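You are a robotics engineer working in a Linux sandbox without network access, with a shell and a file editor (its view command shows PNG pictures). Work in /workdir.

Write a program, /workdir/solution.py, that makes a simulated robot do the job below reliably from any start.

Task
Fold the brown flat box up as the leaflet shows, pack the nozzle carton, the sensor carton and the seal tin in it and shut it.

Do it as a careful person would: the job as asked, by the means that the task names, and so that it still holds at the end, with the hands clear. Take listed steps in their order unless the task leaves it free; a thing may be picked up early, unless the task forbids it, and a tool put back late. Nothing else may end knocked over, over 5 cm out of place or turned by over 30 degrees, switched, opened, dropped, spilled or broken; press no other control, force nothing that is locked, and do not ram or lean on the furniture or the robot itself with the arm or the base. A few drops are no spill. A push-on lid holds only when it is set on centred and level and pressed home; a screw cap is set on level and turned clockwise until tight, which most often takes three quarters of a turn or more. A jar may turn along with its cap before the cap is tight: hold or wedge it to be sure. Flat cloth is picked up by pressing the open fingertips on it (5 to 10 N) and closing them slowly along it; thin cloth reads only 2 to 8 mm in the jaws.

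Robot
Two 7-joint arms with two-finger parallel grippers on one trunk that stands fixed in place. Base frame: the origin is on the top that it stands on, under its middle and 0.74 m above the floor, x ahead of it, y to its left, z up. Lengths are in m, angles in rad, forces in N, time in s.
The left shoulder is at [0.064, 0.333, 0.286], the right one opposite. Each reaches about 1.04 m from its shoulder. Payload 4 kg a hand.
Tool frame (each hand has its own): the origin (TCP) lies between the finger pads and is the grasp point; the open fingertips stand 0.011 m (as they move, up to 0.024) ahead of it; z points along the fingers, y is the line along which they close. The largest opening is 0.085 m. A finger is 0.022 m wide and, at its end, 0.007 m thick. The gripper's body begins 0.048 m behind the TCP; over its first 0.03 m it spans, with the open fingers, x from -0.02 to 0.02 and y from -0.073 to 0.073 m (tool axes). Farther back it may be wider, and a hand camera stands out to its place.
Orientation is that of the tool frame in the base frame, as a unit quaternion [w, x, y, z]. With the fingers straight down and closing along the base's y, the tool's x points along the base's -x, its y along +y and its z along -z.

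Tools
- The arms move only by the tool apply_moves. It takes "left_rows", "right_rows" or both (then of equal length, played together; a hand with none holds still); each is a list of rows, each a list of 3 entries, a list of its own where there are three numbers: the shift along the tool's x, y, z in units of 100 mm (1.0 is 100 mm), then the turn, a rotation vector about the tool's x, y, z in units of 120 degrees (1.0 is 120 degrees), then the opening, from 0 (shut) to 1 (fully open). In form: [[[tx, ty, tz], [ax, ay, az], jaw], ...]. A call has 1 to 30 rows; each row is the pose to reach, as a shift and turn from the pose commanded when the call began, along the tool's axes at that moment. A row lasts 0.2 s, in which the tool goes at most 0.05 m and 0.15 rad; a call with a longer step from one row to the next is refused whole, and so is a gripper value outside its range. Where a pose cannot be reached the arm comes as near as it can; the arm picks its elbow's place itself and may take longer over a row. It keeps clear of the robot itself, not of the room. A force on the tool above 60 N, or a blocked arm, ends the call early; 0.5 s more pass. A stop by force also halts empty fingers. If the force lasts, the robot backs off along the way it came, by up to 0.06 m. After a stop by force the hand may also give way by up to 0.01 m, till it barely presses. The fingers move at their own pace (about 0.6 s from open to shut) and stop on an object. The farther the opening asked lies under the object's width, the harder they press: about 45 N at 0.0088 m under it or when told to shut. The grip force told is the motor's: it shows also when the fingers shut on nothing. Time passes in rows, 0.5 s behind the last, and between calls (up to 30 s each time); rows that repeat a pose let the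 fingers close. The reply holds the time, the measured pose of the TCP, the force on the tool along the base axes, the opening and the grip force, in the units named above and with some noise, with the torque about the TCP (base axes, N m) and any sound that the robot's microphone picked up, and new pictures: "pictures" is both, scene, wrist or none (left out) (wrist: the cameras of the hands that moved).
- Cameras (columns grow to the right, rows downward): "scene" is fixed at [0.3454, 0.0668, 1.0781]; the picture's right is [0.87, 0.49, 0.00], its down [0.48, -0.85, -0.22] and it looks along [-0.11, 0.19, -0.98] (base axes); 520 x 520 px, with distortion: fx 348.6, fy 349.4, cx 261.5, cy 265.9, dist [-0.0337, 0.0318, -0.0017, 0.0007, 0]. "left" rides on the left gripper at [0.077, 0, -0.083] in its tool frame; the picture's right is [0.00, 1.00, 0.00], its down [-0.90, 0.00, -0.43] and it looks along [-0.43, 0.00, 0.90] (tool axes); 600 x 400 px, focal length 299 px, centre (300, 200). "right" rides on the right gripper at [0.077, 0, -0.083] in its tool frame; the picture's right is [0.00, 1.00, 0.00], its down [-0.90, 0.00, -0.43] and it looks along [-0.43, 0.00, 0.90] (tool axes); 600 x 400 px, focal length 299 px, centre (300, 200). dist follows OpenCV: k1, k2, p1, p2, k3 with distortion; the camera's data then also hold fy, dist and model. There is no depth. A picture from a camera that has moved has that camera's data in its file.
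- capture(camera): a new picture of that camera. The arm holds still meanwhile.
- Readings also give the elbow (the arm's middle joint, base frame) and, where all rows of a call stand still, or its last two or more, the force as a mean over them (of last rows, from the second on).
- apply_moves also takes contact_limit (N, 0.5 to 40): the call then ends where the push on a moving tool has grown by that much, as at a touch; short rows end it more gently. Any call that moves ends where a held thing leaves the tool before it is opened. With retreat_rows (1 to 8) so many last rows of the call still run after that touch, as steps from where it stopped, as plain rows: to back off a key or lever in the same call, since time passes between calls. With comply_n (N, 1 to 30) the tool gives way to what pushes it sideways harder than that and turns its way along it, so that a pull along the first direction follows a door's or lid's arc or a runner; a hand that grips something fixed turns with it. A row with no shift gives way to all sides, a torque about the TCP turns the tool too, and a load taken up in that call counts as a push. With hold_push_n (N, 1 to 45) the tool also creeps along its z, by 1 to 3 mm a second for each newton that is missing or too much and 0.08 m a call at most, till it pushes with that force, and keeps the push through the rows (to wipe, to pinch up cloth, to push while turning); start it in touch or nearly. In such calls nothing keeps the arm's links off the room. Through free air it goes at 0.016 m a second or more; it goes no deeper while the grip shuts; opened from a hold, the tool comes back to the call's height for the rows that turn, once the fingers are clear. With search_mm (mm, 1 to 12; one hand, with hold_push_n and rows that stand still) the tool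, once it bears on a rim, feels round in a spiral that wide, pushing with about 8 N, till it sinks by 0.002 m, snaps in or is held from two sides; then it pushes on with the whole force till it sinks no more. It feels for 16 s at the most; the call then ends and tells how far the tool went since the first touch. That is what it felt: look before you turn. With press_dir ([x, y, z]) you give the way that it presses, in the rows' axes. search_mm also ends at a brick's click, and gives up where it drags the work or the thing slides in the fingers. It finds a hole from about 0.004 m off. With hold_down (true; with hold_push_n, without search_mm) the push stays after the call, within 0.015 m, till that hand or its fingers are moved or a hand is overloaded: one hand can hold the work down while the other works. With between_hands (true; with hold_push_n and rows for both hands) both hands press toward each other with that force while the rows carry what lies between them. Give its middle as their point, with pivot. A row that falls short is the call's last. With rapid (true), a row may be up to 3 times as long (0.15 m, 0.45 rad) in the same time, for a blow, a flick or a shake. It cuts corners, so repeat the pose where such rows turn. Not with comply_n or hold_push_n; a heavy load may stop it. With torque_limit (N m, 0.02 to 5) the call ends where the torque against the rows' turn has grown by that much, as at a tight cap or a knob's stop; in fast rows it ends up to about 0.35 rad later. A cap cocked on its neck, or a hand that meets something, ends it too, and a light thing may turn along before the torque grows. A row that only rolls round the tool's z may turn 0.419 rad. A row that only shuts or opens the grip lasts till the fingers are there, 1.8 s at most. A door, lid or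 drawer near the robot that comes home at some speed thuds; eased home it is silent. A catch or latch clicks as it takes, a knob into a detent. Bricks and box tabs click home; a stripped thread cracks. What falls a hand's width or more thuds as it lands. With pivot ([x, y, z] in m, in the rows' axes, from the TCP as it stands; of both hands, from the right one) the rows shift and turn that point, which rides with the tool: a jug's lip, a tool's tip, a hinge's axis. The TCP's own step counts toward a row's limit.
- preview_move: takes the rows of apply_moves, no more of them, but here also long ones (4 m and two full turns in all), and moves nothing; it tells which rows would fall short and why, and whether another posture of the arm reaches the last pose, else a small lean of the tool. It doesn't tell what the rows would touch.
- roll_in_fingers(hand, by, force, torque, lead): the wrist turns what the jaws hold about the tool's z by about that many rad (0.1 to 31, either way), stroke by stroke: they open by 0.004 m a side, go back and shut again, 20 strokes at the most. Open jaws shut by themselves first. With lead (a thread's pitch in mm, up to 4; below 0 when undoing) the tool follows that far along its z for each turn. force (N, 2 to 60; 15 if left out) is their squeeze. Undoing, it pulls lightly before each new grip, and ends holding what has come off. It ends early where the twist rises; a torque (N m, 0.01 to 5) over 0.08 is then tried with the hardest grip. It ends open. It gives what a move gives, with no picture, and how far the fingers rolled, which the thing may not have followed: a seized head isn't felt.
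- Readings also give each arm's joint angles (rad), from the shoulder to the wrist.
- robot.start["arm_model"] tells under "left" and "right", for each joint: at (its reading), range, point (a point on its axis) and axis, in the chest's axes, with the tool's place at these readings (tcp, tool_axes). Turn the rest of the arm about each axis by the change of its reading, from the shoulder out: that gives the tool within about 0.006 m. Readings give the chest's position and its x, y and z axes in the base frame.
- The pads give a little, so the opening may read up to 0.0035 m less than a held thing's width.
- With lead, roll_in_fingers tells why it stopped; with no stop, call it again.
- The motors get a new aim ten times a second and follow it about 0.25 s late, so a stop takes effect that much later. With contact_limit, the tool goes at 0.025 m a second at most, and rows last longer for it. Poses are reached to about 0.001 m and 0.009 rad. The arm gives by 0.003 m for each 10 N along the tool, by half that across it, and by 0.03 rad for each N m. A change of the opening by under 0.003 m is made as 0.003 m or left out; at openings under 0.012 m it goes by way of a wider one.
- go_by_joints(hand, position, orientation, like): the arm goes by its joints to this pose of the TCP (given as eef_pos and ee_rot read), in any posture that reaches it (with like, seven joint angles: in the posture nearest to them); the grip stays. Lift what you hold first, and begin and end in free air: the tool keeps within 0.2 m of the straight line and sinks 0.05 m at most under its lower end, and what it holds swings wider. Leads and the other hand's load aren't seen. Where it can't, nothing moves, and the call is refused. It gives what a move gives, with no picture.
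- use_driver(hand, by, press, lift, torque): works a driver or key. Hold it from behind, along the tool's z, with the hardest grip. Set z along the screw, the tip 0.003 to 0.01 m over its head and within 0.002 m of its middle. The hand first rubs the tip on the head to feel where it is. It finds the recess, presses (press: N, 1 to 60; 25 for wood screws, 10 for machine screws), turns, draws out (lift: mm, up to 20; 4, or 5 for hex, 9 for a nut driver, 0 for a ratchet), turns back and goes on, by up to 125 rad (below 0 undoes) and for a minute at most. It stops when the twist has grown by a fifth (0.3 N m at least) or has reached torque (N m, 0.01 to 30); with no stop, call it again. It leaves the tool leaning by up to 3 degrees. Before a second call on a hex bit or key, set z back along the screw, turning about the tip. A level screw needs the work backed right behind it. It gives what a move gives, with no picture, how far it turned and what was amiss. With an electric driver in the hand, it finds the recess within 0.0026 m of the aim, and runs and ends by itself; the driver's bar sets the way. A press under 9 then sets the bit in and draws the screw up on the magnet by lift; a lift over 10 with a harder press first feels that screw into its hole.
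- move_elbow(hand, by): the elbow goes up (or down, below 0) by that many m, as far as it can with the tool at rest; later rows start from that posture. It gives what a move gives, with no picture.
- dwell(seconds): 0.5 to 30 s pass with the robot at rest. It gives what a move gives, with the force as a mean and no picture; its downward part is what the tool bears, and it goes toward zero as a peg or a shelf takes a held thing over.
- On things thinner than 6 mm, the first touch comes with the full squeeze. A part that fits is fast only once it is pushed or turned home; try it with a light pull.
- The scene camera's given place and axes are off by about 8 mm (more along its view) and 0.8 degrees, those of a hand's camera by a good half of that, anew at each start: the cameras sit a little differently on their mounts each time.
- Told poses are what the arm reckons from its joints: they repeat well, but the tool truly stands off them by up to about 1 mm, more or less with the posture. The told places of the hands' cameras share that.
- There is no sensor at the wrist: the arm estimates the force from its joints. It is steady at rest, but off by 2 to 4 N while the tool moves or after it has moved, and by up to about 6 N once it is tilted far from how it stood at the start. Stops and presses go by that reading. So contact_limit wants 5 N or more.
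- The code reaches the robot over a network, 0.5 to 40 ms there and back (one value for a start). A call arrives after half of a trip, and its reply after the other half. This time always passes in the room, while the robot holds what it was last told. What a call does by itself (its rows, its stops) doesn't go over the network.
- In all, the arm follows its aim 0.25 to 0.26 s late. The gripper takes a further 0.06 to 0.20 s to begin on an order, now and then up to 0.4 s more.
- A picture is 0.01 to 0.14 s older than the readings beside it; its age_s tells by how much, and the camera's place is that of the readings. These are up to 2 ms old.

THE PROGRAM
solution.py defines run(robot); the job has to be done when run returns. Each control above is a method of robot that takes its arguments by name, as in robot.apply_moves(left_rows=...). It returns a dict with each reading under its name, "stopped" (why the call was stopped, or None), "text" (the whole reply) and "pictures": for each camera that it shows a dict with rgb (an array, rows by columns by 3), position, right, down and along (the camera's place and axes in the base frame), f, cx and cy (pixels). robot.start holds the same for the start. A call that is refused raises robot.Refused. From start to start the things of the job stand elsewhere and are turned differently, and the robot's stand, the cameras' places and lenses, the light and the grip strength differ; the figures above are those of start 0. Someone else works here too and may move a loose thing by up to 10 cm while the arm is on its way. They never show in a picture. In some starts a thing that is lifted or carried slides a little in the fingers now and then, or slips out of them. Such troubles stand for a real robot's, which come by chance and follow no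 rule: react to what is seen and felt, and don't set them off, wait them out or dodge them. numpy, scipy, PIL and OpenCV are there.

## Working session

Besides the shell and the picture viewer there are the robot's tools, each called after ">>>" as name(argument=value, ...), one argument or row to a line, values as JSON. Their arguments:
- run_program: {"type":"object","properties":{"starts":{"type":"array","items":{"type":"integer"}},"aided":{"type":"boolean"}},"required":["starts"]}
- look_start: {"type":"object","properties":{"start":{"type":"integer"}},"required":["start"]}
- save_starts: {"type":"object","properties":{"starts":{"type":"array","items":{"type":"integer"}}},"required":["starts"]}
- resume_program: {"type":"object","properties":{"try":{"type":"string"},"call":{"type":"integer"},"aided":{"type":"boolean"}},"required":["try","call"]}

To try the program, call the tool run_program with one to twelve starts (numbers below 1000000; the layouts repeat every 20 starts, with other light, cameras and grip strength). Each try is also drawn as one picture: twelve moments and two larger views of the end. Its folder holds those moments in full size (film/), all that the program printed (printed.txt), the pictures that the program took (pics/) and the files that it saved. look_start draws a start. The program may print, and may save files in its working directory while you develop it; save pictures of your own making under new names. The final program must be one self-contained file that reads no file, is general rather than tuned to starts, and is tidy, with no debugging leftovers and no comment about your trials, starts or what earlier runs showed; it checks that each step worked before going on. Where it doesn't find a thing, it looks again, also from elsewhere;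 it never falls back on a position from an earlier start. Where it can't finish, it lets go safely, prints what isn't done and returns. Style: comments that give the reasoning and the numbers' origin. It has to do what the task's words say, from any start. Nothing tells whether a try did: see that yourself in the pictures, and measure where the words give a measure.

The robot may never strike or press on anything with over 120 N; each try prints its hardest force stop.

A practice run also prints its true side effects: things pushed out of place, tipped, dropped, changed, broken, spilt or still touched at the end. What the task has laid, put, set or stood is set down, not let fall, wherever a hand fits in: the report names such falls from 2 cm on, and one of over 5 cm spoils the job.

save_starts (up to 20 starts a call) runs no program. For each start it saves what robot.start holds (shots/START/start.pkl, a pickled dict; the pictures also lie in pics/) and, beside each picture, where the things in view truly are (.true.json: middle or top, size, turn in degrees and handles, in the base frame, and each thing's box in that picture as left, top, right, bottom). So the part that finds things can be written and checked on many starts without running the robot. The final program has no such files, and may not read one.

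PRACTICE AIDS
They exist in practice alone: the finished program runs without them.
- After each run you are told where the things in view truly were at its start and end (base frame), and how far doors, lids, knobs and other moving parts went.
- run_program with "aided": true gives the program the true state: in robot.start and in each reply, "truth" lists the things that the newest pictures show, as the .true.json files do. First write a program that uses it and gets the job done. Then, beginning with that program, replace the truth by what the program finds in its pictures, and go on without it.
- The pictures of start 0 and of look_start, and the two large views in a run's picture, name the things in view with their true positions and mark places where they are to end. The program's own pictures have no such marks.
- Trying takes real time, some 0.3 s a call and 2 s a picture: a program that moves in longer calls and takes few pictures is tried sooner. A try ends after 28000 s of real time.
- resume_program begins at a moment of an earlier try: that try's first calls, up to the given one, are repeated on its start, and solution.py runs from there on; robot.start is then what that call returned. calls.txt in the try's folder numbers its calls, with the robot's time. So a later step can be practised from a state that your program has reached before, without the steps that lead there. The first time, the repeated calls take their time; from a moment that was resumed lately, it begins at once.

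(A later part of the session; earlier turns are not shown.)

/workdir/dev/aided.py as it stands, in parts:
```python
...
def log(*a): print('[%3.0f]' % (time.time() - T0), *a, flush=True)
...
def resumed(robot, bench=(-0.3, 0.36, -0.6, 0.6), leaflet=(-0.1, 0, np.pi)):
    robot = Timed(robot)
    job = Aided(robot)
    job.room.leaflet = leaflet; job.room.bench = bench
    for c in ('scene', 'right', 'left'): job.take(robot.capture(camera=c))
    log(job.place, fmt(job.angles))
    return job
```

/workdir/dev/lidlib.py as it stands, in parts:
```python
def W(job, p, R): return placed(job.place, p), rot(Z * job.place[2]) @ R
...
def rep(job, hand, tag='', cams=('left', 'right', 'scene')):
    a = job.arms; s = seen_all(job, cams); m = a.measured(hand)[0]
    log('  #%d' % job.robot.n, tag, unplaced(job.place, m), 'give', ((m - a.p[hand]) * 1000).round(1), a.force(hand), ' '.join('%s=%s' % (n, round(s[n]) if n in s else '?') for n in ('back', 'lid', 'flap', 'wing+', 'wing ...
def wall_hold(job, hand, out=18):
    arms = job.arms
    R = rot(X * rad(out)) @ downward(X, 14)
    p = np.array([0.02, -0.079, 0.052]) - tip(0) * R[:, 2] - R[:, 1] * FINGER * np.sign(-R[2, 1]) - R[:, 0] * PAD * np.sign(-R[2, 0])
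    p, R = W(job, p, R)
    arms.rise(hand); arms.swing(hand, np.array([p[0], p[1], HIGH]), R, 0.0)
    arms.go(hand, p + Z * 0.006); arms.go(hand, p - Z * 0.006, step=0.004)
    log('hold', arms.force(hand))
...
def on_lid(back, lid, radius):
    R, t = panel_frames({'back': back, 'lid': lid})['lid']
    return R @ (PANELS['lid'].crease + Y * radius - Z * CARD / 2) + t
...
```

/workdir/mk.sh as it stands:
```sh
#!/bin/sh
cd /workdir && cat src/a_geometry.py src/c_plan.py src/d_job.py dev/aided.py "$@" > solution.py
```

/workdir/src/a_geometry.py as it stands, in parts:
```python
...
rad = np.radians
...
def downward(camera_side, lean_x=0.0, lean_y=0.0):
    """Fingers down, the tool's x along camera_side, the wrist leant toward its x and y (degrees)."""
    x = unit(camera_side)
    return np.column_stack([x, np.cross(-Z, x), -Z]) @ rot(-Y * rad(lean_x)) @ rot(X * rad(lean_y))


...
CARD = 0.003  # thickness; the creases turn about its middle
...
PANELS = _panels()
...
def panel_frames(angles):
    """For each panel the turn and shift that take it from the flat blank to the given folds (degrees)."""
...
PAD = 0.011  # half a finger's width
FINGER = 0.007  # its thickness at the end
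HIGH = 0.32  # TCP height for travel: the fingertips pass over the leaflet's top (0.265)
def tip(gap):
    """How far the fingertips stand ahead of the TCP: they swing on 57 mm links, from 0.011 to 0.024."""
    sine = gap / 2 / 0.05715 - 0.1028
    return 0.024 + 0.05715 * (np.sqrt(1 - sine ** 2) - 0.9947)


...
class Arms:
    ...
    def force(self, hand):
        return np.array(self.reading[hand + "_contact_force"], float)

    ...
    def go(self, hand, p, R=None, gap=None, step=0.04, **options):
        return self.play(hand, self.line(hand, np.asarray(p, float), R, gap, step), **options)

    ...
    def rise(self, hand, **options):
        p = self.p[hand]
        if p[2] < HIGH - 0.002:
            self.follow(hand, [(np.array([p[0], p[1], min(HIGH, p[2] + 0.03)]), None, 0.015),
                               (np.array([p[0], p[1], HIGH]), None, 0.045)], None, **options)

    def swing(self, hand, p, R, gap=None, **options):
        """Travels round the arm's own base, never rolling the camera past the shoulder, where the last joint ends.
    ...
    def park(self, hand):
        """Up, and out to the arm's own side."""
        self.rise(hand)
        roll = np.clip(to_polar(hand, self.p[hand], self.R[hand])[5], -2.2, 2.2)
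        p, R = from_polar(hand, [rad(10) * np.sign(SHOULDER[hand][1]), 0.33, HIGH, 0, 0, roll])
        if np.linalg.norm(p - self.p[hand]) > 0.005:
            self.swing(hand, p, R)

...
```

View /workdir/runs/043_start2/film.png

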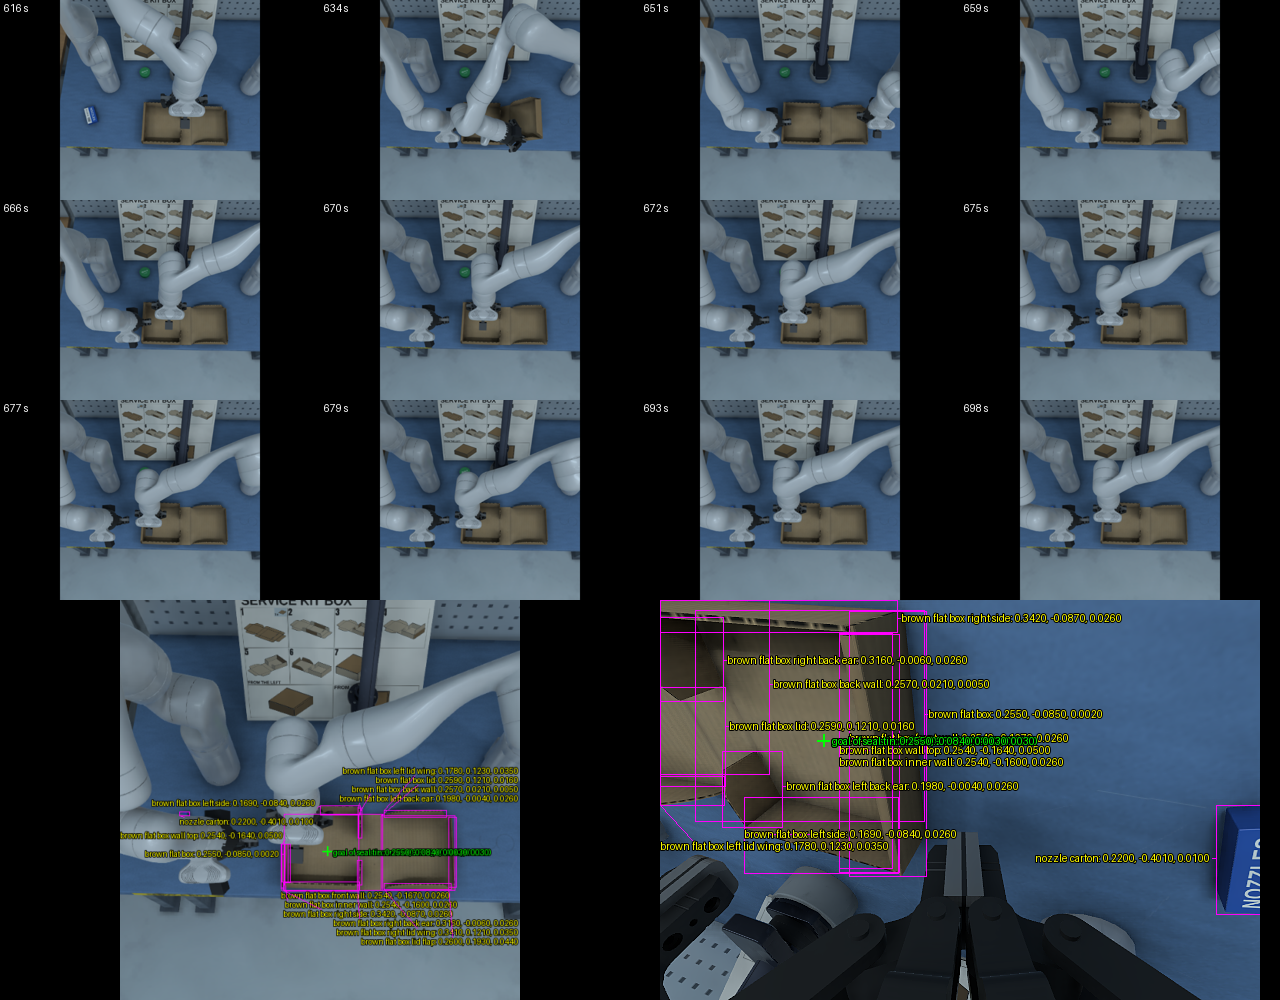

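```bash
cd /workdir && cat > dev/t18.py <<'EOF'
def lid_corner(back, lid):
    R, t = panel_frames({'back': back, 'lid': lid})['lid']
    return R @ (PANELS['flap'].crease + Y * CARD / 2) + t
def run(robot):
    job = resumed(robot); arms = job.arms
    arms.park('left'); wall_hold(job, 'right')
    arms.go('right', arms.p['right'] - Z * 0.005, step=0.003); log('hold', arms.force('right'))
    hand = 'left'
    R = downward(Y)
    def pose(y, z): return (*W(job, np.array([0, y + PAD, z + tip(0)]), R), 0.0)
    p, Rw, _ = pose(0.2852 + 0.008, 0.07)
    arms.rise(hand); arms.swing(hand, np.array([p[0], p[1], HIGH]), Rw, 0.0); arms.go(hand, p)
    arms.go(hand, *pose(0.2932, 0.008), step=0.016); arms.go(hand, *pose(0.2932, -0.0015), step=0.005)
    arms.go(hand, *pose(0.2852 - 0.005, -0.0015), step=0.003); rep(job, hand, 'bite', ('left',))
    for a in (2, 5, 10, 20, 30, 40, 50):
        r = 0.2037 - 0.005
        arms.go(hand, *pose(0.0815 + r * np.cos(rad(a)), r * np.sin(rad(a)) - 0.0015), step=0.002 + a / 6000)
        if a in (5, 20, 40): rep(job, hand, a)
    for b, l in [(50, 12), (60, 12), (70, 12), (80, 12), (90, 12), (90, 22), (90, 32), (90, 40)]:
        if b + l < 90:
            _, y, z = lid_corner(b, l) - Z * np.interp(b, [50, 70], [0.008, 0.018])
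        else:
            _, y, z = on_lid(b, l, 0.135)
        arms.go(hand, *pose(y, z), step=0.008)
        if b in (60, 80) or l in (22, 40): rep(job, hand, (b, l))
    arms.go('right', arms.p['right'] - arms.R['right'][:, 2] * 0.03 - Y * 0.02, step=0.01)
    arms.go('right', arms.p['right'] - Y * 0.05 + Z * 0.02)
    rep(job, hand, 'holder off')
    for l in (50, 60, 68, 73, 78, 83, 87, 90):
        arms.go(hand, *pose(*on_lid(90, l, 0.135)[1:]), step=0.006); rep(job, hand, (90, l))
    arms.go(hand, arms.p[hand] - Z * 0.006, step=0.003); rep(job, hand, 'pressed')
    job.robot.dwell(seconds=8)
    arms.go(hand, arms.p[hand] + Z * 0.08, step=0.005); rep(job, hand, 'free')
    job.robot.dwell(seconds=5); rep(job, hand, 'later')
EOF
./mk.sh dev/lidlib.py dev/t18.py
```

```text
(no output)
```

>>> resume_program(
  try="runs/041_start2",
  call=288,
  aided=true,
)

```text
start 2: the program crashed; ended at 627 s after 10 calls; force stops 0; side effects: kit box roll is still touched; kit box inner is still touched; picture: runs/044_start2/film.png
truly, at the start (base frame, m): brown flat box middle [0.218, -0.082, 0.002], turned -4.0 degrees; nozzle carton middle [0.22, -0.401, 0.01], turned 21.0 degrees; brown flat box inside top [0.218, -0.08, 0.003], turned -4.0 degrees; seal tin middle [0.001, -0.168, 0.01], turned 114.0 degrees; brown flat box right front ear middle [0.321, -0.198, 0.002], turned to -0.0 degrees (shut 90.0, open 0.0); brown flat box right back ear middle [0.337, 0.015, 0.002], turned to 0.0 degrees (shut 90.0, open 0.0); brown flat box right lid wing middle [0.335, 0.12, 0.002], turned to 0.0 degrees (shut 90.0, open 0.0); brown flat box right side middle [0.329, -0.091, 0.002], turned to 0.0 degrees (shut 90.0, open 0.0); brown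 flat box inner wall middle [0.206, -0.243, 0.002], turned to 0.0 degrees (shut 90.0, open 0.0); brown flat box wall top middle [0.208, -0.216, 0.002], turned to -0.0 degrees (shut 90.0, open 0.0); brown flat box front wall middle [0.21, -0.188, 0.002], turned to -0.0 degrees (shut 90.0, open 0.0); brown flat box back wall middle [0.227, 0.024, 0.002], turned to -0.0 degrees (shut 90.0, open 0.0); brown flat box lid middle [0.234, 0.125, 0.002], turned to 0.0 degrees (shut 90.0, open 0.0)
truly, at the end (base frame, m): brown flat box middle [0.256, -0.082, 0.002], turned -1.0 degrees; brown flat box inside top [0.256, -0.08, 0.003], turned -1.0 degrees; sensor carton middle [0.19, 0.428, 0.01], turned -68.0 degrees; seal tin middle [0.001, -0.168, 0.01], turned 114.0 degrees; brown flat box lid flap middle [0.26, 0.2, 0.022], turned to 93.8 degrees (shut 90.0, open 0.0); brown flat box wall top middle [0.254, -0.16, 0.05], turned to 94.7 degrees (shut 90.0, open 0.0); brown flat box front wall middle [0.254, -0.164, 0.026], turned to 89.5 degrees (shut 90.0, open 0.0); brown flat box inner wall middle [0.254, -0.156, 0.026], turned to 84.5 degrees (shut 90.0, open 0.0); brown flat box right front ear middle [0.311, -0.161, 0.026], turned to 89.6 degrees (shut 90.0, open 0.0); brown flat box lid middle [0.259, 0.125, 0.002], turned to 0.1 degrees (shut 90.0, open 0.0); brown flat box right side middle [0.342, -0.083, 0.026], turned to 90.1 degrees (shut 90.0, open 0.0); brown flat box right lid wing middle [0.339, 0.127, 0.02], turned to 96.7 degrees (shut 90.0, open 0.0); brown flat box left lid wing middle [0.178, 0.13, 0.02], turned to 93.2 degrees (shut 90.0, open 0.0); brown flat box left side middle [0.169, -0.08, 0.026], turned to 90.1 degrees (shut 90.0, open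 0.0); brown flat box right back ear middle [0.316, -0.002, 0.026], turned to 84.8 degrees (shut 90.0, open 0.0); brown flat box left back ear middle [0.198, -0.001, 0.026], turned to 86.2 degrees (shut 90.0, open 0.0)
truly, parts that move: brown flat box right front ear turns from 90 (shut) to 0 (open) degrees: -0 at the start, -0 to 89.6 on the way, 89.6 at the end; brown flat box right back ear turns from 90 (shut) to 0 (open) degrees: 0 at the start, 0 to 84.8 on the way, 84.8 at the end; brown flat box right lid wing turns from 90 (shut) to 0 (open) degrees: 0 at the start, 0 to 96.7 on the way, 96.7 at the end; brown flat box right side turns from 90 (shut) to 0 (open) degrees: 0 at the start, 0 to 90.1 on the way, 90.1 at the end; brown flat box inner wall turns from 90 (shut) to 0 (open) degrees: 0 at the start, 0 to 85.3 on the way, 84.5 at the end; brown flat box wall top turns from 90 (shut) to 0 (open) degrees: -0 at the start, -0 to 94.7 on the way, 94.7 at the end; brown flat box front wall turns from 90 (shut) to 0 (open) degrees: -0 at the start, -0 to 89.6 on the way, 89.5 at the end; brown flat box back wall turns from 90 (shut) to 0 (open) degrees: -0 at the start, -0.2 to -0 on the way, -0.2 at the end
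[  4] [ 0.2556 -0.0817 -0.0174] back_ear+=85 back_ear-=86 front=89 front_ear+=90 inner=85 side+=90 side-=90 top=94 wing+=97
[ 13] hold [-0.5 -1.5  9. ]
[ 15] hold [-1.9 -0.8 22. ]
[ 30]    !! #10 left hand out of reach, approached as far as the arm can: row 4 (row 4: joint 4, 7 at its end (1 is at the shoulder); short by 0.007 m and 0.0 rad)
Traceback (most recent call last):
  File "solution.py", line 1056, in run
    arms.go(hand, *pose(0.2932, 0.008), step=0.016); arms.go(hand, *pose(0.2932, -0.0015), step=0.005)
    ~~~~~~~^^^^^^^^^^^^^^^^^^^^^^^^^^^^^^^^^^^^^^^^
  File "solution.py", line 268, in go
    return self.play(hand, self.line(hand, np.asarray(p, float), R, gap, step), **options)
           ~~~~~~~~~^^^^^^^^^^^^^^^^^^^^^^^^^^^^^^^^^^^^^^^^^^^^^^^^^^^^^^^^^^^^^^^^^^^^^^
  File "solution.py", line 256, in play
    raise Snag(stopped or f"the {hand} hand did not reach its pose")
<run_path>.Snag: the left hand did not reach its pose
```

```bash
cd /workdir && sed -i 's/    R = downward(Y)$/    R = downward(Y, 0, 12)/; s/np.array(\[0, y + PAD, z + tip(0)\]), R)/np.array([0, y + PAD, z + FINGER * abs(R[2, 1])]) - tip(0) * R[:, 2], R)/' dev/t18.py && ./mk.sh dev/lidlib.py dev/t18.py
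```

```text
(no output)
```

>>> resume_program(
  try="runs/041_start2",
  call=288,
  aided=true,
)

```text
start 2: the program ran to its end; ended at 682 s after 99 calls; force stops 0; side effects: none; picture: runs/045_start2/film.png
truly, at the start (base frame, m): brown flat box middle [0.218, -0.082, 0.002], turned -4.0 degrees; nozzle carton middle [0.22, -0.401, 0.01], turned 21.0 degrees; brown flat box inside top [0.218, -0.08, 0.003], turned -4.0 degrees; seal tin middle [0.001, -0.168, 0.01], turned 114.0 degrees; brown flat box right front ear middle [0.321, -0.198, 0.002], turned to -0.0 degrees (shut 90.0, open 0.0); brown flat box right back ear middle [0.337, 0.015, 0.002], turned to 0.0 degrees (shut 90.0, open 0.0); brown flat box right lid wing middle [0.335, 0.12, 0.002], turned to 0.0 degrees (shut 90.0, open 0.0); brown flat box right side middle [0.329, -0.091, 0.002], turned to 0.0 degrees (shut 90.0, open 0.0); brown flat box inner wall middle [0.206, -0.243, 0.002], turned to 0.0 degrees (shut 90.0, open 0.0); brown flat box wall top middle [0.208, -0.216, 0.002], turned to -0.0 degrees (shut 90.0, open 0.0); brown flat box front wall middle [0.21, -0.188, 0.002], turned to -0.0 degrees (shut 90.0, open 0.0); brown flat box back wall middle [0.227, 0.024, 0.002], turned to -0.0 degrees (shut 90.0, open 0.0); brown flat box lid middle [0.234, 0.125, 0.002], turned to 0.0 degrees (shut 90.0, open 0.0)
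truly, at the end (base frame, m): brown flat box middle [0.257, -0.092, 0.002], turned -1.0 degrees; nozzle carton middle [0.22, -0.401, 0.01], turned 21.0 degrees; brown flat box inside top [0.257, -0.09, 0.003], turned -1.0 degrees; seal tin middle [0.001, -0.168, 0.01], turned 114.0 degrees; brown flat box wall top middle [0.256, -0.17, 0.05], turned to 94.7 degrees (shut 90.0, open 0.0); brown flat box front wall middle [0.255, -0.173, 0.026], turned to 89.5 degrees (shut 90.0, open 0.0); brown flat box inner wall middle [0.256, -0.166, 0.026], turned to 84.5 degrees (shut 90.0, open 0.0); brown flat box right front ear middle [0.313, -0.171, 0.026], turned to 89.6 degrees (shut 90.0, open 0.0); brown flat box right side middle [0.343, -0.093, 0.026], turned to 90.0 degrees (shut 90.0, open 0.0); brown flat box left side middle [0.17, -0.09, 0.026], turned to 90.1 degrees (shut 90.0, open 0.0); brown flat box right back ear middle [0.317, -0.012, 0.026], turned to 85.0 degrees (shut 90.0, open 0.0); brown flat box left back ear middle [0.199, -0.011, 0.026], turned to 86.4 degrees (shut 90.0, open 0.0); brown flat box back wall middle [0.259, 0.014, 0.006], turned to 10.8 degrees (shut 90.0, open 0.0); brown flat box right lid wing middle [0.34, 0.098, 0.065], turned to 96.7 degrees (shut 90.0, open 0.0); brown flat box lid middle [0.26, 0.105, 0.047], turned to 17.9 degrees (shut 90.0, open 0.0); brown flat box left lid wing middle [0.179, 0.101, 0.066], turned to 93.1 degrees (shut 90.0, open 0.0)
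truly, parts that move: brown flat box right front ear turns from 90 (shut) to 0 (open) degrees: -0 at the start, -0 to 89.6 on the way, 89.6 at the end; brown flat box right back ear turns from 90 (shut) to 0 (open) degrees: 0 at the start, 0 to 85.9 on the way, 85 at the end; brown flat box right lid wing turns from 90 (shut) to 0 (open) degrees: 0 at the start, 0 to 96.7 on the way, 96.7 at the end; brown flat box right side turns from 90 (shut) to 0 (open) degrees: 0 at the start, 0 to 90.1 on the way, 90 at the end; brown flat box inner wall turns from 90 (shut) to 0 (open) degrees: 0 at the start, 0 to 85.3 on the way, 84.5 at the end; brown flat box wall top turns from 90 (shut) to 0 (open) degrees: -0 at the start, -0 to 94.7 on the way, 94.7 at the end; brown flat box front wall turns from 90 (shut) to 0 (open) degrees: -0 at the start, -0 to 89.8 on the way, 89.5 at the end; brown flat box back wall turns from 90 (shut) to 0 (open) degrees: -0 at the start, -0.2 to 37.8 on the way, 10.8 at the end
5 wing+=97 wing-=93 back ear+=85 
[ 43]   #23 20 [0.0042 0.281  0.0919] give [-0.7  1.8  0.5] [-1.8  3.   0.3] back=10 lid=12 flap=95 wing+=97 wing-=93 back ear+=85 
[ 53]   #28 40 [0.0053 0.245  0.152 ] give [0.3 0.3 0.8] [0.1 1.3 0.4] back=22 lid=23 flap=95 wing+=97 wing-=93 back ear+=85 
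[ 65]   #34 (60, 12) [0.0048 0.1647 0.204 ] give [-0.2 -0.2  1. ] [-0.1  2.3  1.6] back=38 lid=39 flap=94 wing+=97 wing-=93 back ear+=86 
[ 74]   #39 (80, 12) [0.0045 0.0982 0.2104] give [-0.5  0.4  0.5] [-0.2 -0.2 -0.1] back=? lid=15 flap=94 wing+=97 wing-=93 back ear+=85 
[ 80]   #44 (90, 22) [0.0043 0.0438 0.2021] give [-0.7  0.5  0.7] [ 0.9 -0.8 -0.7] back=10 lid=15 flap=? wing+=97 wing-=93 back ear+=85 
[ 86]   #49 (90, 40) [0.0044 0.0077 0.1806] give [-0.6  0.9  0.6] [-0.3  0.7 -0.4] back=10 lid=15 flap=? wing+=97 wing-=93 back ear+=85 
[ 91]   #54 holder off [0.0045 0.0079 0.1808] give [-0.5  1.1  0.8] [-0.2  0.6 -0.5] back=11 lid=18 flap=? wing+=97 wing-=93 back ear+=85 
[ 95]   #58 (90, 50) [ 0.0044 -0.0098  0.1638] give [-0.6  0.2  0.2] [-1.9 -0.3 -1.4] back=11 lid=18 flap=? wing+=97 wing-=93 back ear+=85 
[ 99]   #62 (90, 60) [ 0.0049 -0.0236  0.1451] give [-0.   0.1  0.7] [ 0.5 -0.8 -1.3] back=11 lid=18 flap=? wing+=97 wing-=93 back ear+=85 
[103]   #66 (90, 68) [ 0.0046 -0.0317  0.1282] give [-0.4  0.4  0.6] [ 0.8 -0.8 -0.4] back=11 lid=18 flap=? wing+=97 wing-=93 back ear+=85 
[106]   #70 (90, 73) [ 0.0049 -0.0361  0.1168] give [-0.1  0.1  0.3] [ 0.3 -1.1  0.8] back=11 lid=18 flap=? wing+=97 wing-=93 back ear+=85 
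[110]   #74 (90, 78) [ 0.005  -0.0385  0.1058] give [0.  0.8 0.6] [-1.1 -1.  -1.5] back=11 lid=18 flap=? wing+=97 wing-=93 back ear+=85 
[113]   #78 (90, 83) [ 0.0052 -0.0408  0.094 ] give [0.3 0.5 0.4] [-0.7 -0.2 -0.8] back=11 lid=18 flap=? wing+=97 wing-=93 back ear+=85 
[117]   #82 (90, 87) [ 0.0054 -0.0419  0.0847] give [0.4 0.4 0.5] [-0.9  0.1 -0.3] back=11 lid=18 flap=? wing+=97 wing-=93 back ear+=85 
[120]   #86 (90, 90) [ 0.0053 -0.042   0.0774] give [0.3 0.5 0.3] [ 0.9  0.5 -0.8] back=11 lid=18 flap=? wing+=97 wing-=93 back ear+=85 
[124]   #90 pressed [ 0.0048 -0.0419  0.0719] give [-0.2  0.6  0.8] [-0.7 -0.7 -1.6] back=11 lid=18 flap=? wing+=97 wing-=93 back ear+=85 
[138]   #95 free [ 0.0049 -0.0416  0.1519] give [-0.1  0.9  0.8] [ 0.8 -0.9 -1.1] back=11 lid=18 flap=? wing+=97 wing-=93 back ear+=85 
[146]   #99 later [ 0.0049 -0.0416  0.1519] give [-0.1  0.9  0.8] [ 0.8 -0.9 -1.1] back=11 lid=18 flap=? wing+=97 wing-=93 back ear+=85
```

```bash
cd /workdir && python3 - <<'EOF'
s=open('dev/t18.py').read()
a=s.index("    for a in (2, 5, 10"); b=s.index("    arms.go('right', arms.p['right'] - arms.R")
s=s[:a]+'''    arc = lambda a, r, low: pose(0.0815 + r * np.cos(rad(a)), r * np.sin(rad(a)) - low)
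    for a in (2, 5, 10, 20, 30, 40, 50, 60):
        arms.go(hand, *arc(a, 0.199, 0.0015), step=0.002 + a / 6000)
    rep(job, hand, a, ('left', 'scene'))
    for a, r in ((50, 0.199), (40, 0.199), (30, 0.2), (20, 0.206), (12, 0.21)):
        arms.go(hand, *arc(a, r, 0.0015), step=0.012)
    rep(job, hand, 'back', ('left', 'scene'))
    for a in (20, 30, 40, 50, 60, 70, 80, 90):
        arms.go(hand, *arc(a, 0.2, 0.028), step=0.01)
        if a in (40, 60, 80, 90): rep(job, hand, a, ('left', 'scene'))
    for b, l in [(90, 12), (90, 22), (90, 32), (90, 40)]:
        _, y, z = on_lid(b, l, 0.125)
        arms.go(hand, *pose(y, z), step=0.008)
        if l in (22, 40): rep(job, hand, (b, l))
'''+s[b:]
s=s.replace("(50, 60, 68, 73, 78, 83, 87, 90)","(50, 60, 70, 76, 83, 90)").replace("rep(job, hand, (90, l))","rep(job, hand, (90, l), ('left', 'scene'))")
open('dev/t18.py','w').write(s)
EOF
./mk.sh dev/lidlib.py dev/t18.py
```

```text
(no output)
```

>>> resume_program(
  try="runs/041_start2",
  call=288,
  aided=true,
)

```text
start 2: the program ran to its end; ended at 691 s after 92 calls; force stops 0; side effects: kit box lid is still touched; picture: runs/046_start2/film.png
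truly, at the start (base frame, m): brown flat box middle [0.218, -0.082, 0.002], turned -4.0 degrees; nozzle carton middle [0.22, -0.401, 0.01], turned 21.0 degrees; brown flat box inside top [0.218, -0.08, 0.003], turned -4.0 degrees; seal tin middle [0.001, -0.168, 0.01], turned 114.0 degrees; brown flat box right front ear middle [0.321, -0.198, 0.002], turned to -0.0 degrees (shut 90.0, open 0.0); brown flat box right back ear middle [0.337, 0.015, 0.002], turned to 0.0 degrees (shut 90.0, open 0.0); brown flat box right lid wing middle [0.335, 0.12, 0.002], turned to 0.0 degrees (shut 90.0, open 0.0); brown flat box right side middle [0.329, -0.091, 0.002], turned to 0.0 degrees (shut 90.0, open 0.0); brown flat box inner wall middle [0.206, -0.243, 0.002], turned to 0.0 degrees (shut 90.0, open 0.0); brown flat box wall top middle [0.208, -0.216, 0.002], turned to -0.0 degrees (shut 90.0, open 0.0); brown flat box front wall middle [0.21, -0.188, 0.002], turned to -0.0 degrees (shut 90.0, open 0.0); brown flat box back wall middle [0.227, 0.024, 0.002], turned to -0.0 degrees (shut 90.0, open 0.0); brown flat box lid middle [0.234, 0.125, 0.002], turned to 0.0 degrees (shut 90.0, open 0.0)
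truly, at the end (base frame, m): brown flat box middle [0.257, -0.322, 0.002], turned 0.0 degrees; brown flat box inside top [0.257, -0.321, 0.003], turned 0.0 degrees; seal tin middle [0.001, -0.168, 0.01], turned 114.0 degrees; brown flat box lid flap middle [0.257, -0.158, 0.183], turned to 94.3 degrees (shut 90.0, open 0.0); brown flat box lid middle [0.257, -0.174, 0.107], turned to 14.5 degrees (shut 90.0, open 0.0); brown flat box right lid wing middle [0.337, -0.19, 0.118], turned to 96.6 degrees (shut 90.0, open 0.0); brown flat box right back ear middle [0.316, -0.243, 0.026], turned to 86.9 degrees (shut 90.0, open 0.0); brown flat box back wall middle [0.257, -0.224, 0.02], turned to 48.9 degrees (shut 90.0, open 0.0); brown flat box left lid wing middle [0.176, -0.189, 0.118], turned to 93.1 degrees (shut 90.0, open 0.0); brown flat box left back ear middle [0.198, -0.243, 0.026], turned to 87.0 degrees (shut 90.0, open 0.0); brown flat box right side middle [0.343, -0.322, 0.026], turned to 89.9 degrees (shut 90.0, open 0.0); brown flat box left side middle [0.17, -0.322, 0.026], turned to 90.1 degrees (shut 90.0, open 0.0); brown flat box wall top middle [0.257, -0.401, 0.05], turned to 94.8 degrees (shut 90.0, open 0.0); brown flat box inner wall middle [0.257, -0.397, 0.026], turned to 84.3 degrees (shut 90.0, open 0.0); brown flat box front wall middle [0.257, -0.404, 0.026], turned to 89.5 degrees (shut 90.0, open 0.0); leaflet middle [-0.168, -0.068, 0.133], turned 91.0 degrees
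truly, parts that move: brown flat box right front ear turns from 90 (shut) to 0 (open) degrees: -0 at the start, -0 to 89.6 on the way, 89.6 at the end; brown flat box right back ear turns from 90 (shut) to 0 (open) degrees: 0 at the start, 0 to 90 on the way, 86.9 at the end; brown flat box right lid wing turns from 90 (shut) to 0 (open) degrees: 0 at the start, 0 to 96.7 on the way, 96.6 at the end; brown flat box right side turns from 90 (shut) to 0 (open) degrees: 0 at the start, 0 to 90.1 on the way, 89.9 at the end; brown flat box inner wall turns from 90 (shut) to 0 (open) degrees: 0 at the start, 0 to 85.3 on the way, 84.3 at the end; brown flat box wall top turns from 90 (shut) to 0 (open) degrees: -0 at the start, -0 to 94.9 on the way, 94.8 at the end; brown flat box front wall turns from 90 (shut) to 0 (open) degrees: -0 at the start, -0 to 89.9 on the way, 89.5 at the end; brown flat box back wall turns from 90 (shut) to 0 (open) degrees: -0 at the start, -0.2 to 90.5 on the way, 48.9 at the end
 83]   #30 back [0.0047 0.298  0.0679] give [-0.2  0.1  0.8] [-0.8 -0.3 -0.7] back=? lid=8 flap=94 wing+=97 wing-=93 back ear+=85 
[ 92]    TILT 1
[ 93]    TILT 1
[ 93]   #35 40 [0.0049 0.2455 0.1265] give [-0.1 -0.2  1. ] [-0.7  1.2 -0.9] back=? lid=17 flap=94 wing+=97 wing-=93 back ear+=85 
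[102]    TILT 1
[103]    TILT 1
[103]   #39 60 [0.0052 0.1928 0.1709] give [0.2 0.3 0.8] [ 2.  -1.1 -1.3] back=? lid=25 flap=94 wing+=97 wing-=93 back ear+=86 
[109]    TILT 1
[110]    TILT 1
[110]   #43 80 [0.0046 0.1278 0.1937] give [-0.4  0.5 -0.2] [0.  0.6 0.4] back=? lid=26 flap=94 wing+=97 wing-=93 back ear+=88 
[114]    TILT 1
[116]    TILT 1
[116]   #46 90 [0.0043 0.0923 0.1972] give [-0.7 -0.1  0.3] [-0.6  0.   0.4] back=? lid=26 flap=94 wing+=97 wing-=93 back ear+=88 
[121]    TILT 1
[122]    TILT 1
[123]    TILT 1
[123]   #51 (90, 22) [0.0047 0.0475 0.1926] give [-0.3  0.5  0.5] [ 0.6  0.  -1. ] back=85 lid=24 flap=94 wing+=97 wing-=93 back ear+=89 
[129]   #56 (90, 40) [0.0053 0.0172 0.1762] give [0.4 3.9 3.8] [-1.5  9.5  7.7] back=90 lid=33 flap=92 wing+=97 wing-=93 back ear+=90 
[139]   #61 holder off [0.0046 0.0135 0.1734] give [-0.4  0.2  1. ] [-1.  -1.1 -0.3] back=59 lid=17 flap=84 wing+=97 wing-=93 back ear+=88 
[143]   #64 (90, 50) [ 0.0046 -0.0098  0.1639] give [-0.4  0.2  0.3] [-0.6  0.1 -1.4] back=55 lid=16 flap=84 wing+=97 wing-=93 back ear+=87 
[148]   #67 (90, 60) [ 0.0049 -0.0231  0.1453] give [-0.   0.6  0.9] [-1.3 -2.6 -1.3] back=54 lid=17 flap=84 wing+=97 wing-=93 back ear+=87 
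[152]   #70 (90, 70) [ 0.0048 -0.0331  0.1237] give [-0.2  0.8  0.5] [-0.8 -0.6  0.1] back=57 lid=18 flap=87 wing+=97 wing-=93 back ear+=88 
[156]   #73 (90, 76) [ 0.0054 -0.0387  0.112 ] give [ 0.4 -0.5  2.3] [0.9 1.2 2.6] back=54 lid=24 flap=108 wing+=97 wing-=93 back ear+=87 
[160]   #76 (90, 83) [ 0.0045 -0.0407  0.095 ] give [-0.4  0.6  1.4] [ 0.6 -0.1  1. ] back=44 lid=23 flap=129 wing+=97 wing-=93 back ear+=86 
[163]   #79 (90, 90) [ 0.0047 -0.0426  0.0777] give [-0.3 -0.1  0.6] [ 0.6  0.4 -0.2] back=38 lid=18 flap=137 wing+=97 wing-=93 back ear+=86 
[168]   #83 pressed [ 0.0048 -0.0422  0.0723] give [-0.2  0.3  1.2] [-0.6  0.9  1. ] back=36 lid=17 flap=139 wing+=97 wing-=93 back ear+=86 
[186]   #88 free [ 0.0046 -0.0422  0.152 ] give [-0.4  0.3  0.9] [ 0.6  0.3 -0.1] back=49 lid=14 flap=94 wing+=97 wing-=93 back ear+=87 
[195]   #92 later [ 0.0046 -0.0422  0.152 ] give [-0.4  0.3  0.9] [ 0.6  0.3 -0.1] back=49 lid=14 flap=94 wing+=97 wing-=93 back ear+=87
```

```bash
cd /workdir && ls runs/046_start2/pics | grep png | tr '\n' ' '; grep -n "" runs/046_start2/calls.txt | sed -n 336,352p
```

```text
337_right.png 338_scene.png 339_right.png 340_left.png 350_left.png 359_left.png 360_scene.png 366_left.png 367_scene.png 371_left.png 372_scene.png 375_left.png 376_scene.png 379_left.png 380_scene.png 382_left.png 383_scene.png 386_left.png 387_right.png 388_scene.png 391_left.png 392_right.png 393_scene.png 396_left.png 397_right.png 398_scene.png 400_left.png 401_scene.png 403_left.png 404_scene.png 406_left.png 407_scene.png 409_left.png 410_scene.png 412_left.png 413_scene.png 415_left.png 416_scene.png 418_left.png 419_right.png 420_scene.png 423_left.png 424_right.png 425_scene.png 427_left.png 428_right.png 429_scene.png 336:336 659.4 s apply_moves
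337:337 659.5 s capture
338:338 659.5 s capture
339:339 659.5 s capture
340:340 660.6 s apply_moves
341:341 661.8 s apply_moves
342:342 661.8 s capture
343:343 661.8 s capture
344:344 661.8 s capture
345:345 663.3 s apply_moves
346:346 664.3 s apply_moves
347:347 664.3 s capture
348:348 664.3 s capture
349:349 664.3 s capture
350:350 665.9 s apply_moves
351:351 665.9 s capture
352:352 665.9 s capture
```

View /workdir/runs/046_start2/film.png

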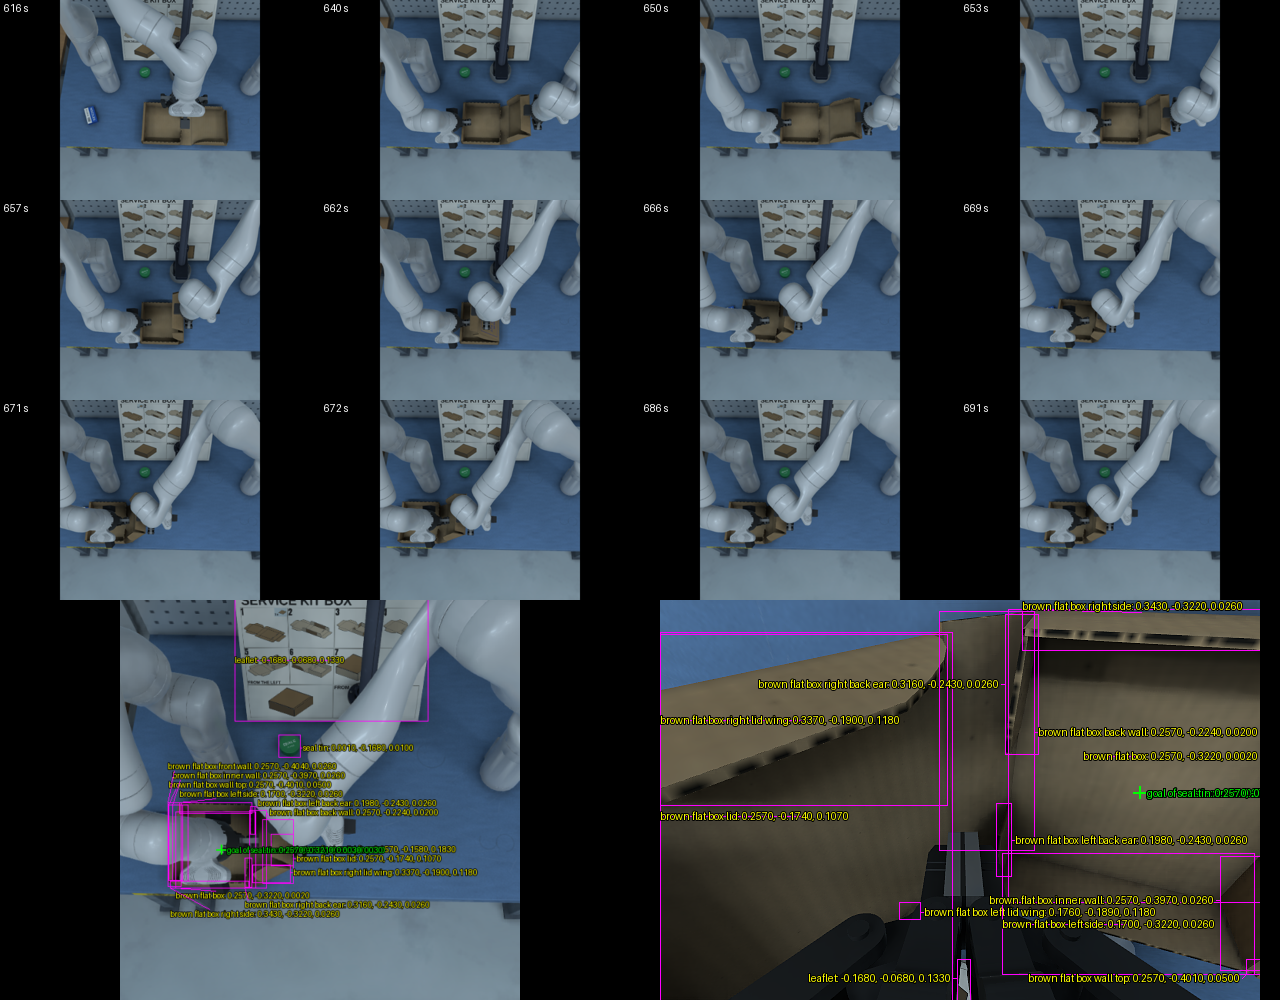

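```bash
cd /workdir && cat > dev/sheet.py <<'EOF'
import sys
from PIL import Image
out, files = sys.argv[1], sys.argv[2:]
ims = [Image.open(f).convert('RGB') for f in files]
cols = 2 if len(ims) <= 4 else 3
w = max(i.width for i in ims); h = max(i.height for i in ims)
S = Image.new('RGB', (w * cols, h * ((len(ims) + cols - 1) // cols)))
for k, i in enumerate(ims): S.paste(i, (k % cols * w, k // cols * h))
S.save(out)
EOF
python3 dev/sheet.py pics/v1.png runs/046_start2/pics/{386_left,387_right,391_left,392_right}.png
```

```text
(no output)
```

View /workdir/pics/v1.png

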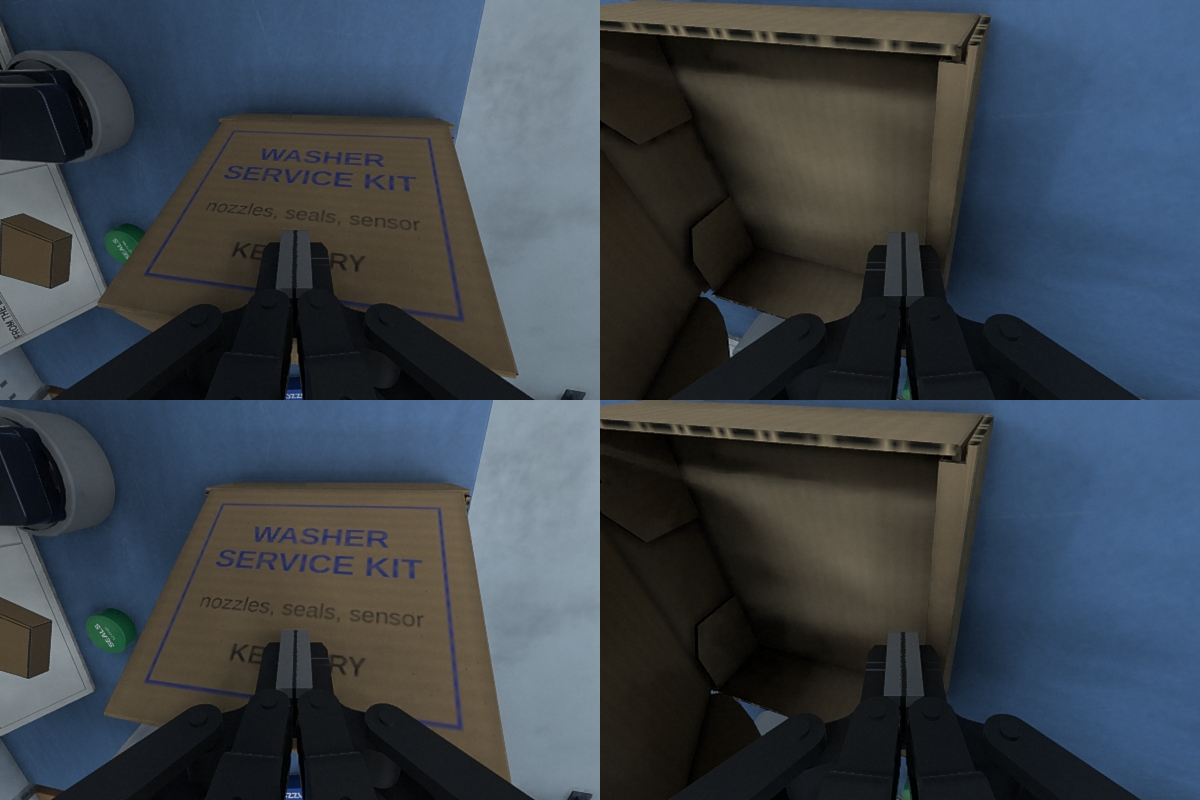

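```bash
cd /workdir && python3 - <<'EOF'
s=open('dev/t18.py').read()
s=s.replace("""    arms.park('left'); wall_hold(job, 'right')
    arms.go('right', arms.p['right'] - Z * 0.005, step=0.003); log('hold', arms.force('right'))
""","""    arms.park('left')
    R = downward(-Y, 18, -14)
    p = np.array([0.0, -0.083, 0.0522]) + R[:, 0] * 0.005 - tip(0) * R[:, 2] + Z * FINGER * abs(R[2, 1])
    p, R = W(job, p, R)
    arms.rise('right'); arms.swing('right', np.array([p[0], p[1], HIGH]), R, 0.0)
    arms.go('right', p + Z * 0.006); arms.go('right', p - Z * 0.010, step=0.004); log('hold', arms.force('right'))
""")
a=s.index("    rep(job, hand, a, ('left', 'scene'))"); 
s=s[:a]+'''    for a, r in ((50, 0.199), (40, 0.199), (30, 0.2), (20, 0.206), (12, 0.21)):
        arms.go(hand, *arc(a, r, 0.0015), step=0.012)
    for a in (20, 30, 40, 50, 60, 70, 80, 90):
        arms.go(hand, *arc(a, 0.2, 0.028), step=0.01)
    for l in (12, 22, 32, 40, 50, 60, 68, 73):
        _, y, z = on_lid(90, l, np.interp(l, [20, 60], [0.125, 0.10]))
        arms.go(hand, *pose(y, z), step=0.008)
        if l > 35: rep(job, hand, (90, l), ('right', 'scene'))
    for l in (76, 80, 85, 90):
        arms.go(hand, *pose(*on_lid(90, l, 0.10)[1:]), step=0.004); rep(job, hand, (90, l), ('right', 'scene'))
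    arms.go(hand, arms.p[hand] - Z * 0.006, step=0.003); rep(job, hand, 'pressed', ('right', 'scene'))
    job.robot.dwell(seconds=8)
    arms.go(hand, arms.p[hand] + Z * 0.08, step=0.005); rep(job, hand, 'free', ('right', 'scene'))
    job.robot.dwell(seconds=5); rep(job, hand, 'later')
'''
open('dev/t18.py','w').write(s)
EOF
./mk.sh dev/lidlib.py dev/t18.py
```

```text
(no output)
```

>>> resume_program(
  try="runs/041_start2",
  call=288,
  aided=true,
)

```text
start 2: the program crashed; ended at 671 s after 64 calls; force stops 1, the hardest at 63 N; side effects: kit box roll is still touched; kit box lid is still touched; picture: runs/047_start2/film.png
truly, at the start (base frame, m): brown flat box middle [0.218, -0.082, 0.002], turned -4.0 degrees; nozzle carton middle [0.22, -0.401, 0.01], turned 21.0 degrees; brown flat box inside top [0.218, -0.08, 0.003], turned -4.0 degrees; seal tin middle [0.001, -0.168, 0.01], turned 114.0 degrees; brown flat box right front ear middle [0.321, -0.198, 0.002], turned to -0.0 degrees (shut 90.0, open 0.0); brown flat box right back ear middle [0.337, 0.015, 0.002], turned to 0.0 degrees (shut 90.0, open 0.0); brown flat box right lid wing middle [0.335, 0.12, 0.002], turned to 0.0 degrees (shut 90.0, open 0.0); brown flat box right side middle [0.329, -0.091, 0.002], turned to 0.0 degrees (shut 90.0, open 0.0); brown flat box inner wall middle [0.206, -0.243, 0.002], turned to 0.0 degrees (shut 90.0, open 0.0); brown flat box wall top middle [0.208, -0.216, 0.002], turned to -0.0 degrees (shut 90.0, open 0.0); brown flat box front wall middle [0.21, -0.188, 0.002], turned to -0.0 degrees (shut 90.0, open 0.0); brown flat box back wall middle [0.227, 0.024, 0.002], turned to -0.0 degrees (shut 90.0, open 0.0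); brown flat box lid middle [0.234, 0.125, 0.002], turned to 0.0 degrees (shut 90.0, open 0.0)
truly, at the end (base frame, m): brown flat box middle [0.256, -0.083, 0.002], turned -1.0 degrees; seal tin middle [0.001, -0.168, 0.01], turned 114.0 degrees; brown flat box lid flap middle [0.255, -0.154, 0.072], turned to 93.2 degrees (shut 90.0, open 0.0); brown flat box wall top middle [0.255, -0.162, 0.05], turned to 95.0 degrees (shut 90.0, open 0.0); brown flat box lid middle [0.256, -0.076, 0.071], turned to 73.9 degrees (shut 90.0, open 0.0); brown flat box front wall middle [0.255, -0.165, 0.026], turned to 89.5 degrees (shut 90.0, open 0.0); brown flat box inner wall middle [0.255, -0.158, 0.026], turned to 84.1 degrees (shut 90.0, open 0.0); brown flat box right lid wing middle [0.335, -0.085, 0.054], turned to 96.7 degrees (shut 90.0, open 0.0); brown flat box left lid wing middle [0.175, -0.083, 0.054], turned to 93.1 degrees (shut 90.0, open 0.0); brown flat box right side middle [0.342, -0.084, 0.026], turned to 90.0 degrees (shut 90.0, open 0.0); brown flat box back wall middle [0.257, -0.002, 0.026], turned to 90.6 degrees (shut 90.0, open 0.0); brown flat box left side middle [0.169, -0.082, 0.026], turned to 90.1 degrees (shut 90.0, open 0.0); leaflet middle [-0.168, -0.068, 0.133], turned 91.0 degrees
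truly, parts that move: brown flat box right front ear turns from 90 (shut) to 0 (open) degrees: -0 at the start, -0 to 89.6 on the way, 89.6 at the end; brown flat box right back ear turns from 90 (shut) to 0 (open) degrees: 0 at the start, 0 to 90 on the way, 90 at the end; brown flat box right lid wing turns from 90 (shut) to 0 (open) degrees: 0 at the start, 0 to 96.7 on the way, 96.7 at the end; brown flat box right side turns from 90 (shut) to 0 (open) degrees: 0 at the start, 0 to 90.1 on the way, 90 at the end; brown flat box inner wall turns from 90 (shut) to 0 (open) degrees: 0 at the start, 0 to 85.3 on the way, 84.1 at the end; brown flat box wall top turns from 90 (shut) to 0 (open) degrees: -0 at the start, -0 to 95.1 on the way, 95 at the end; brown flat box front wall turns from 90 (shut) to 0 (open) degrees: -0 at the start, -0 to 90.5 on the way, 89.5 at the end; brown flat box back wall turns from 90 (shut) to 0 (open) degrees: -0 at the start, -0.2 to 91.1 on the way, 90.6 at the end

[ 29]   #12 bite [0.0046 0.2942 0.0244] give [-0.3  3.1  1. ] [-0.1  7.8  0.9] back=0 lid=0 flap=95 wing+=97 wing-=93 back ear+=85 
[117]   #39 (90, 40) [0.0049 0.0213 0.1636] give [-0.1 -0.   0.8] [0.  0.5 0.3] back=90 lid=38 flap=94 wing+=97 wing-=93 back ear+=90 
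[123]   #42 (90, 50) [0.0055 0.0113 0.1462] give [ 0.4 -0.8  1.1] [-0.6  0.4 -1. ] back=90 lid=48 flap=94 wing+=97 wing-=93 back ear+=? 
[128]   #45 (90, 60) [0.0055 0.0065 0.1279] give [ 0.5 -0.1  1. ] [0.6 0.2 1. ] back=90 lid=58 flap=94 wing+=97 wing-=93 back ear+=? 
[132]   #48 (90, 68) [0.005  0.0004 0.1155] give [0.1 0.1 1. ] [1.6 0.9 0. ] back=90 lid=66 flap=94 wing+=97 wing-=93 back ear+=? 
[137]   #51 (90, 73) [ 0.0055 -0.003   0.1076] give [ 0.5 -0.3  1.3] [ 1.5 -0.2 -0.4] back=90 lid=71 flap=94 wing+=97 wing-=93 back ear+=? 
[141]   #54 (90, 76) [ 0.0053 -0.0047  0.1024] give [ 0.3 -0.5  1.1] [ 0.3  0.9 -0.2] back=90 lid=74 flap=94 wing+=97 wing-=93 back ear+=? 
[145]   #57 (90, 80) [ 0.0053 -0.005   0.1017] give [0.4 0.7 7.2] [-2.1  5.2 10.7] back=90 lid=74 flap=94 wing+=97 wing-=93 back ear+=? 
[150]   #60 (90, 85) [ 0.0055 -0.0051  0.1013] give [ 0.6  1.9 15.5] [-4.2 11.7 27.2] back=91 lid=74 flap=94 wing+=97 wing-=93 back ear+=? 
[154]   #63 (90, 90) [ 0.0056 -0.0054  0.1007] give [ 0.7  2.1 23.6] [-6.7 18.2 45.4] back=91 lid=73 flap=93 wing+=97 wing-=93 back ear+=? 
[157]    !! #64 stopped in row 3 (left hand): the force on the tool passed its limit at 63 N (the readings are from after the stop); the commanded pose is now the measured one
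Traceback (most recent call last):
  File "solution.py", line 1075, in run
    arms.go(hand, arms.p[hand] - Z * 0.006, step=0.003); rep(job, hand, 'pressed', ('right', 'scene'))
    ~~~~~~~^^^^^^^^^^^^^^^^^^^^^^^^^^^^^^^^^^^^^^^^^^^^
  File "solution.py", line 268, in go
    return self.play(hand, self.line(hand, np.asarray(p, float), R, gap, step), **options)
           ~~~~~~~~~^^^^^^^^^^^^^^^^^^^^^^^^^^^^^^^^^^^^^^^^^^^^^^^^^^^^^^^^^^^^^^^^^^^^^^
  File "solution.py", line 256, in play
    raise Snag(stopped or f"the {hand} hand did not reach its pose")
<run_path>.Snag: stopped in row 3 (left hand): the force on the tool passed its limit at 63 N (the readings are from after the stop); the commanded pose is now the measured one
```

```bash
cd /workdir && tail -22 runs/047_start2/calls.txt; ls runs/047_start2/pics | grep png | tail -14 | tr '\n' ' '; head -5 runs/047_start2/calls.txt; python3 dev/sheet.py pics/v1.png $(ls runs/047_start2/pics/*right.png | tail -6 | head -4)
```

```text
331 663.7 s apply_moves
332 663.7 s capture
333 663.8 s capture
334 664.7 s apply_moves
335 664.7 s capture
336 664.7 s capture
337 665.7 s apply_moves
338 665.7 s capture
339 665.7 s capture
340 666.6 s apply_moves
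341 666.6 s capture
342 666.7 s capture
343 667.6 s apply_moves
344 667.6 s capture
345 667.6 s capture
346 668.8 s apply_moves
347 668.8 s capture
348 668.8 s capture
349 670.0 s apply_moves
350 670.0 s capture
351 670.0 s capture
352 671.5 s apply_moves
382_right.png 383_scene.png 385_right.png 386_scene.png 388_right.png 389_scene.png 391_right.png 392_scene.png 394_right.png 395_scene.png 397_right.png 398_scene.png 400_right.png 401_scene.png 1 1.2 s apply_moves
2 2.5 s apply_moves
3 4.2 s apply_moves
4 7.3 s go_by_joints
5 10.2 s apply_moves
```

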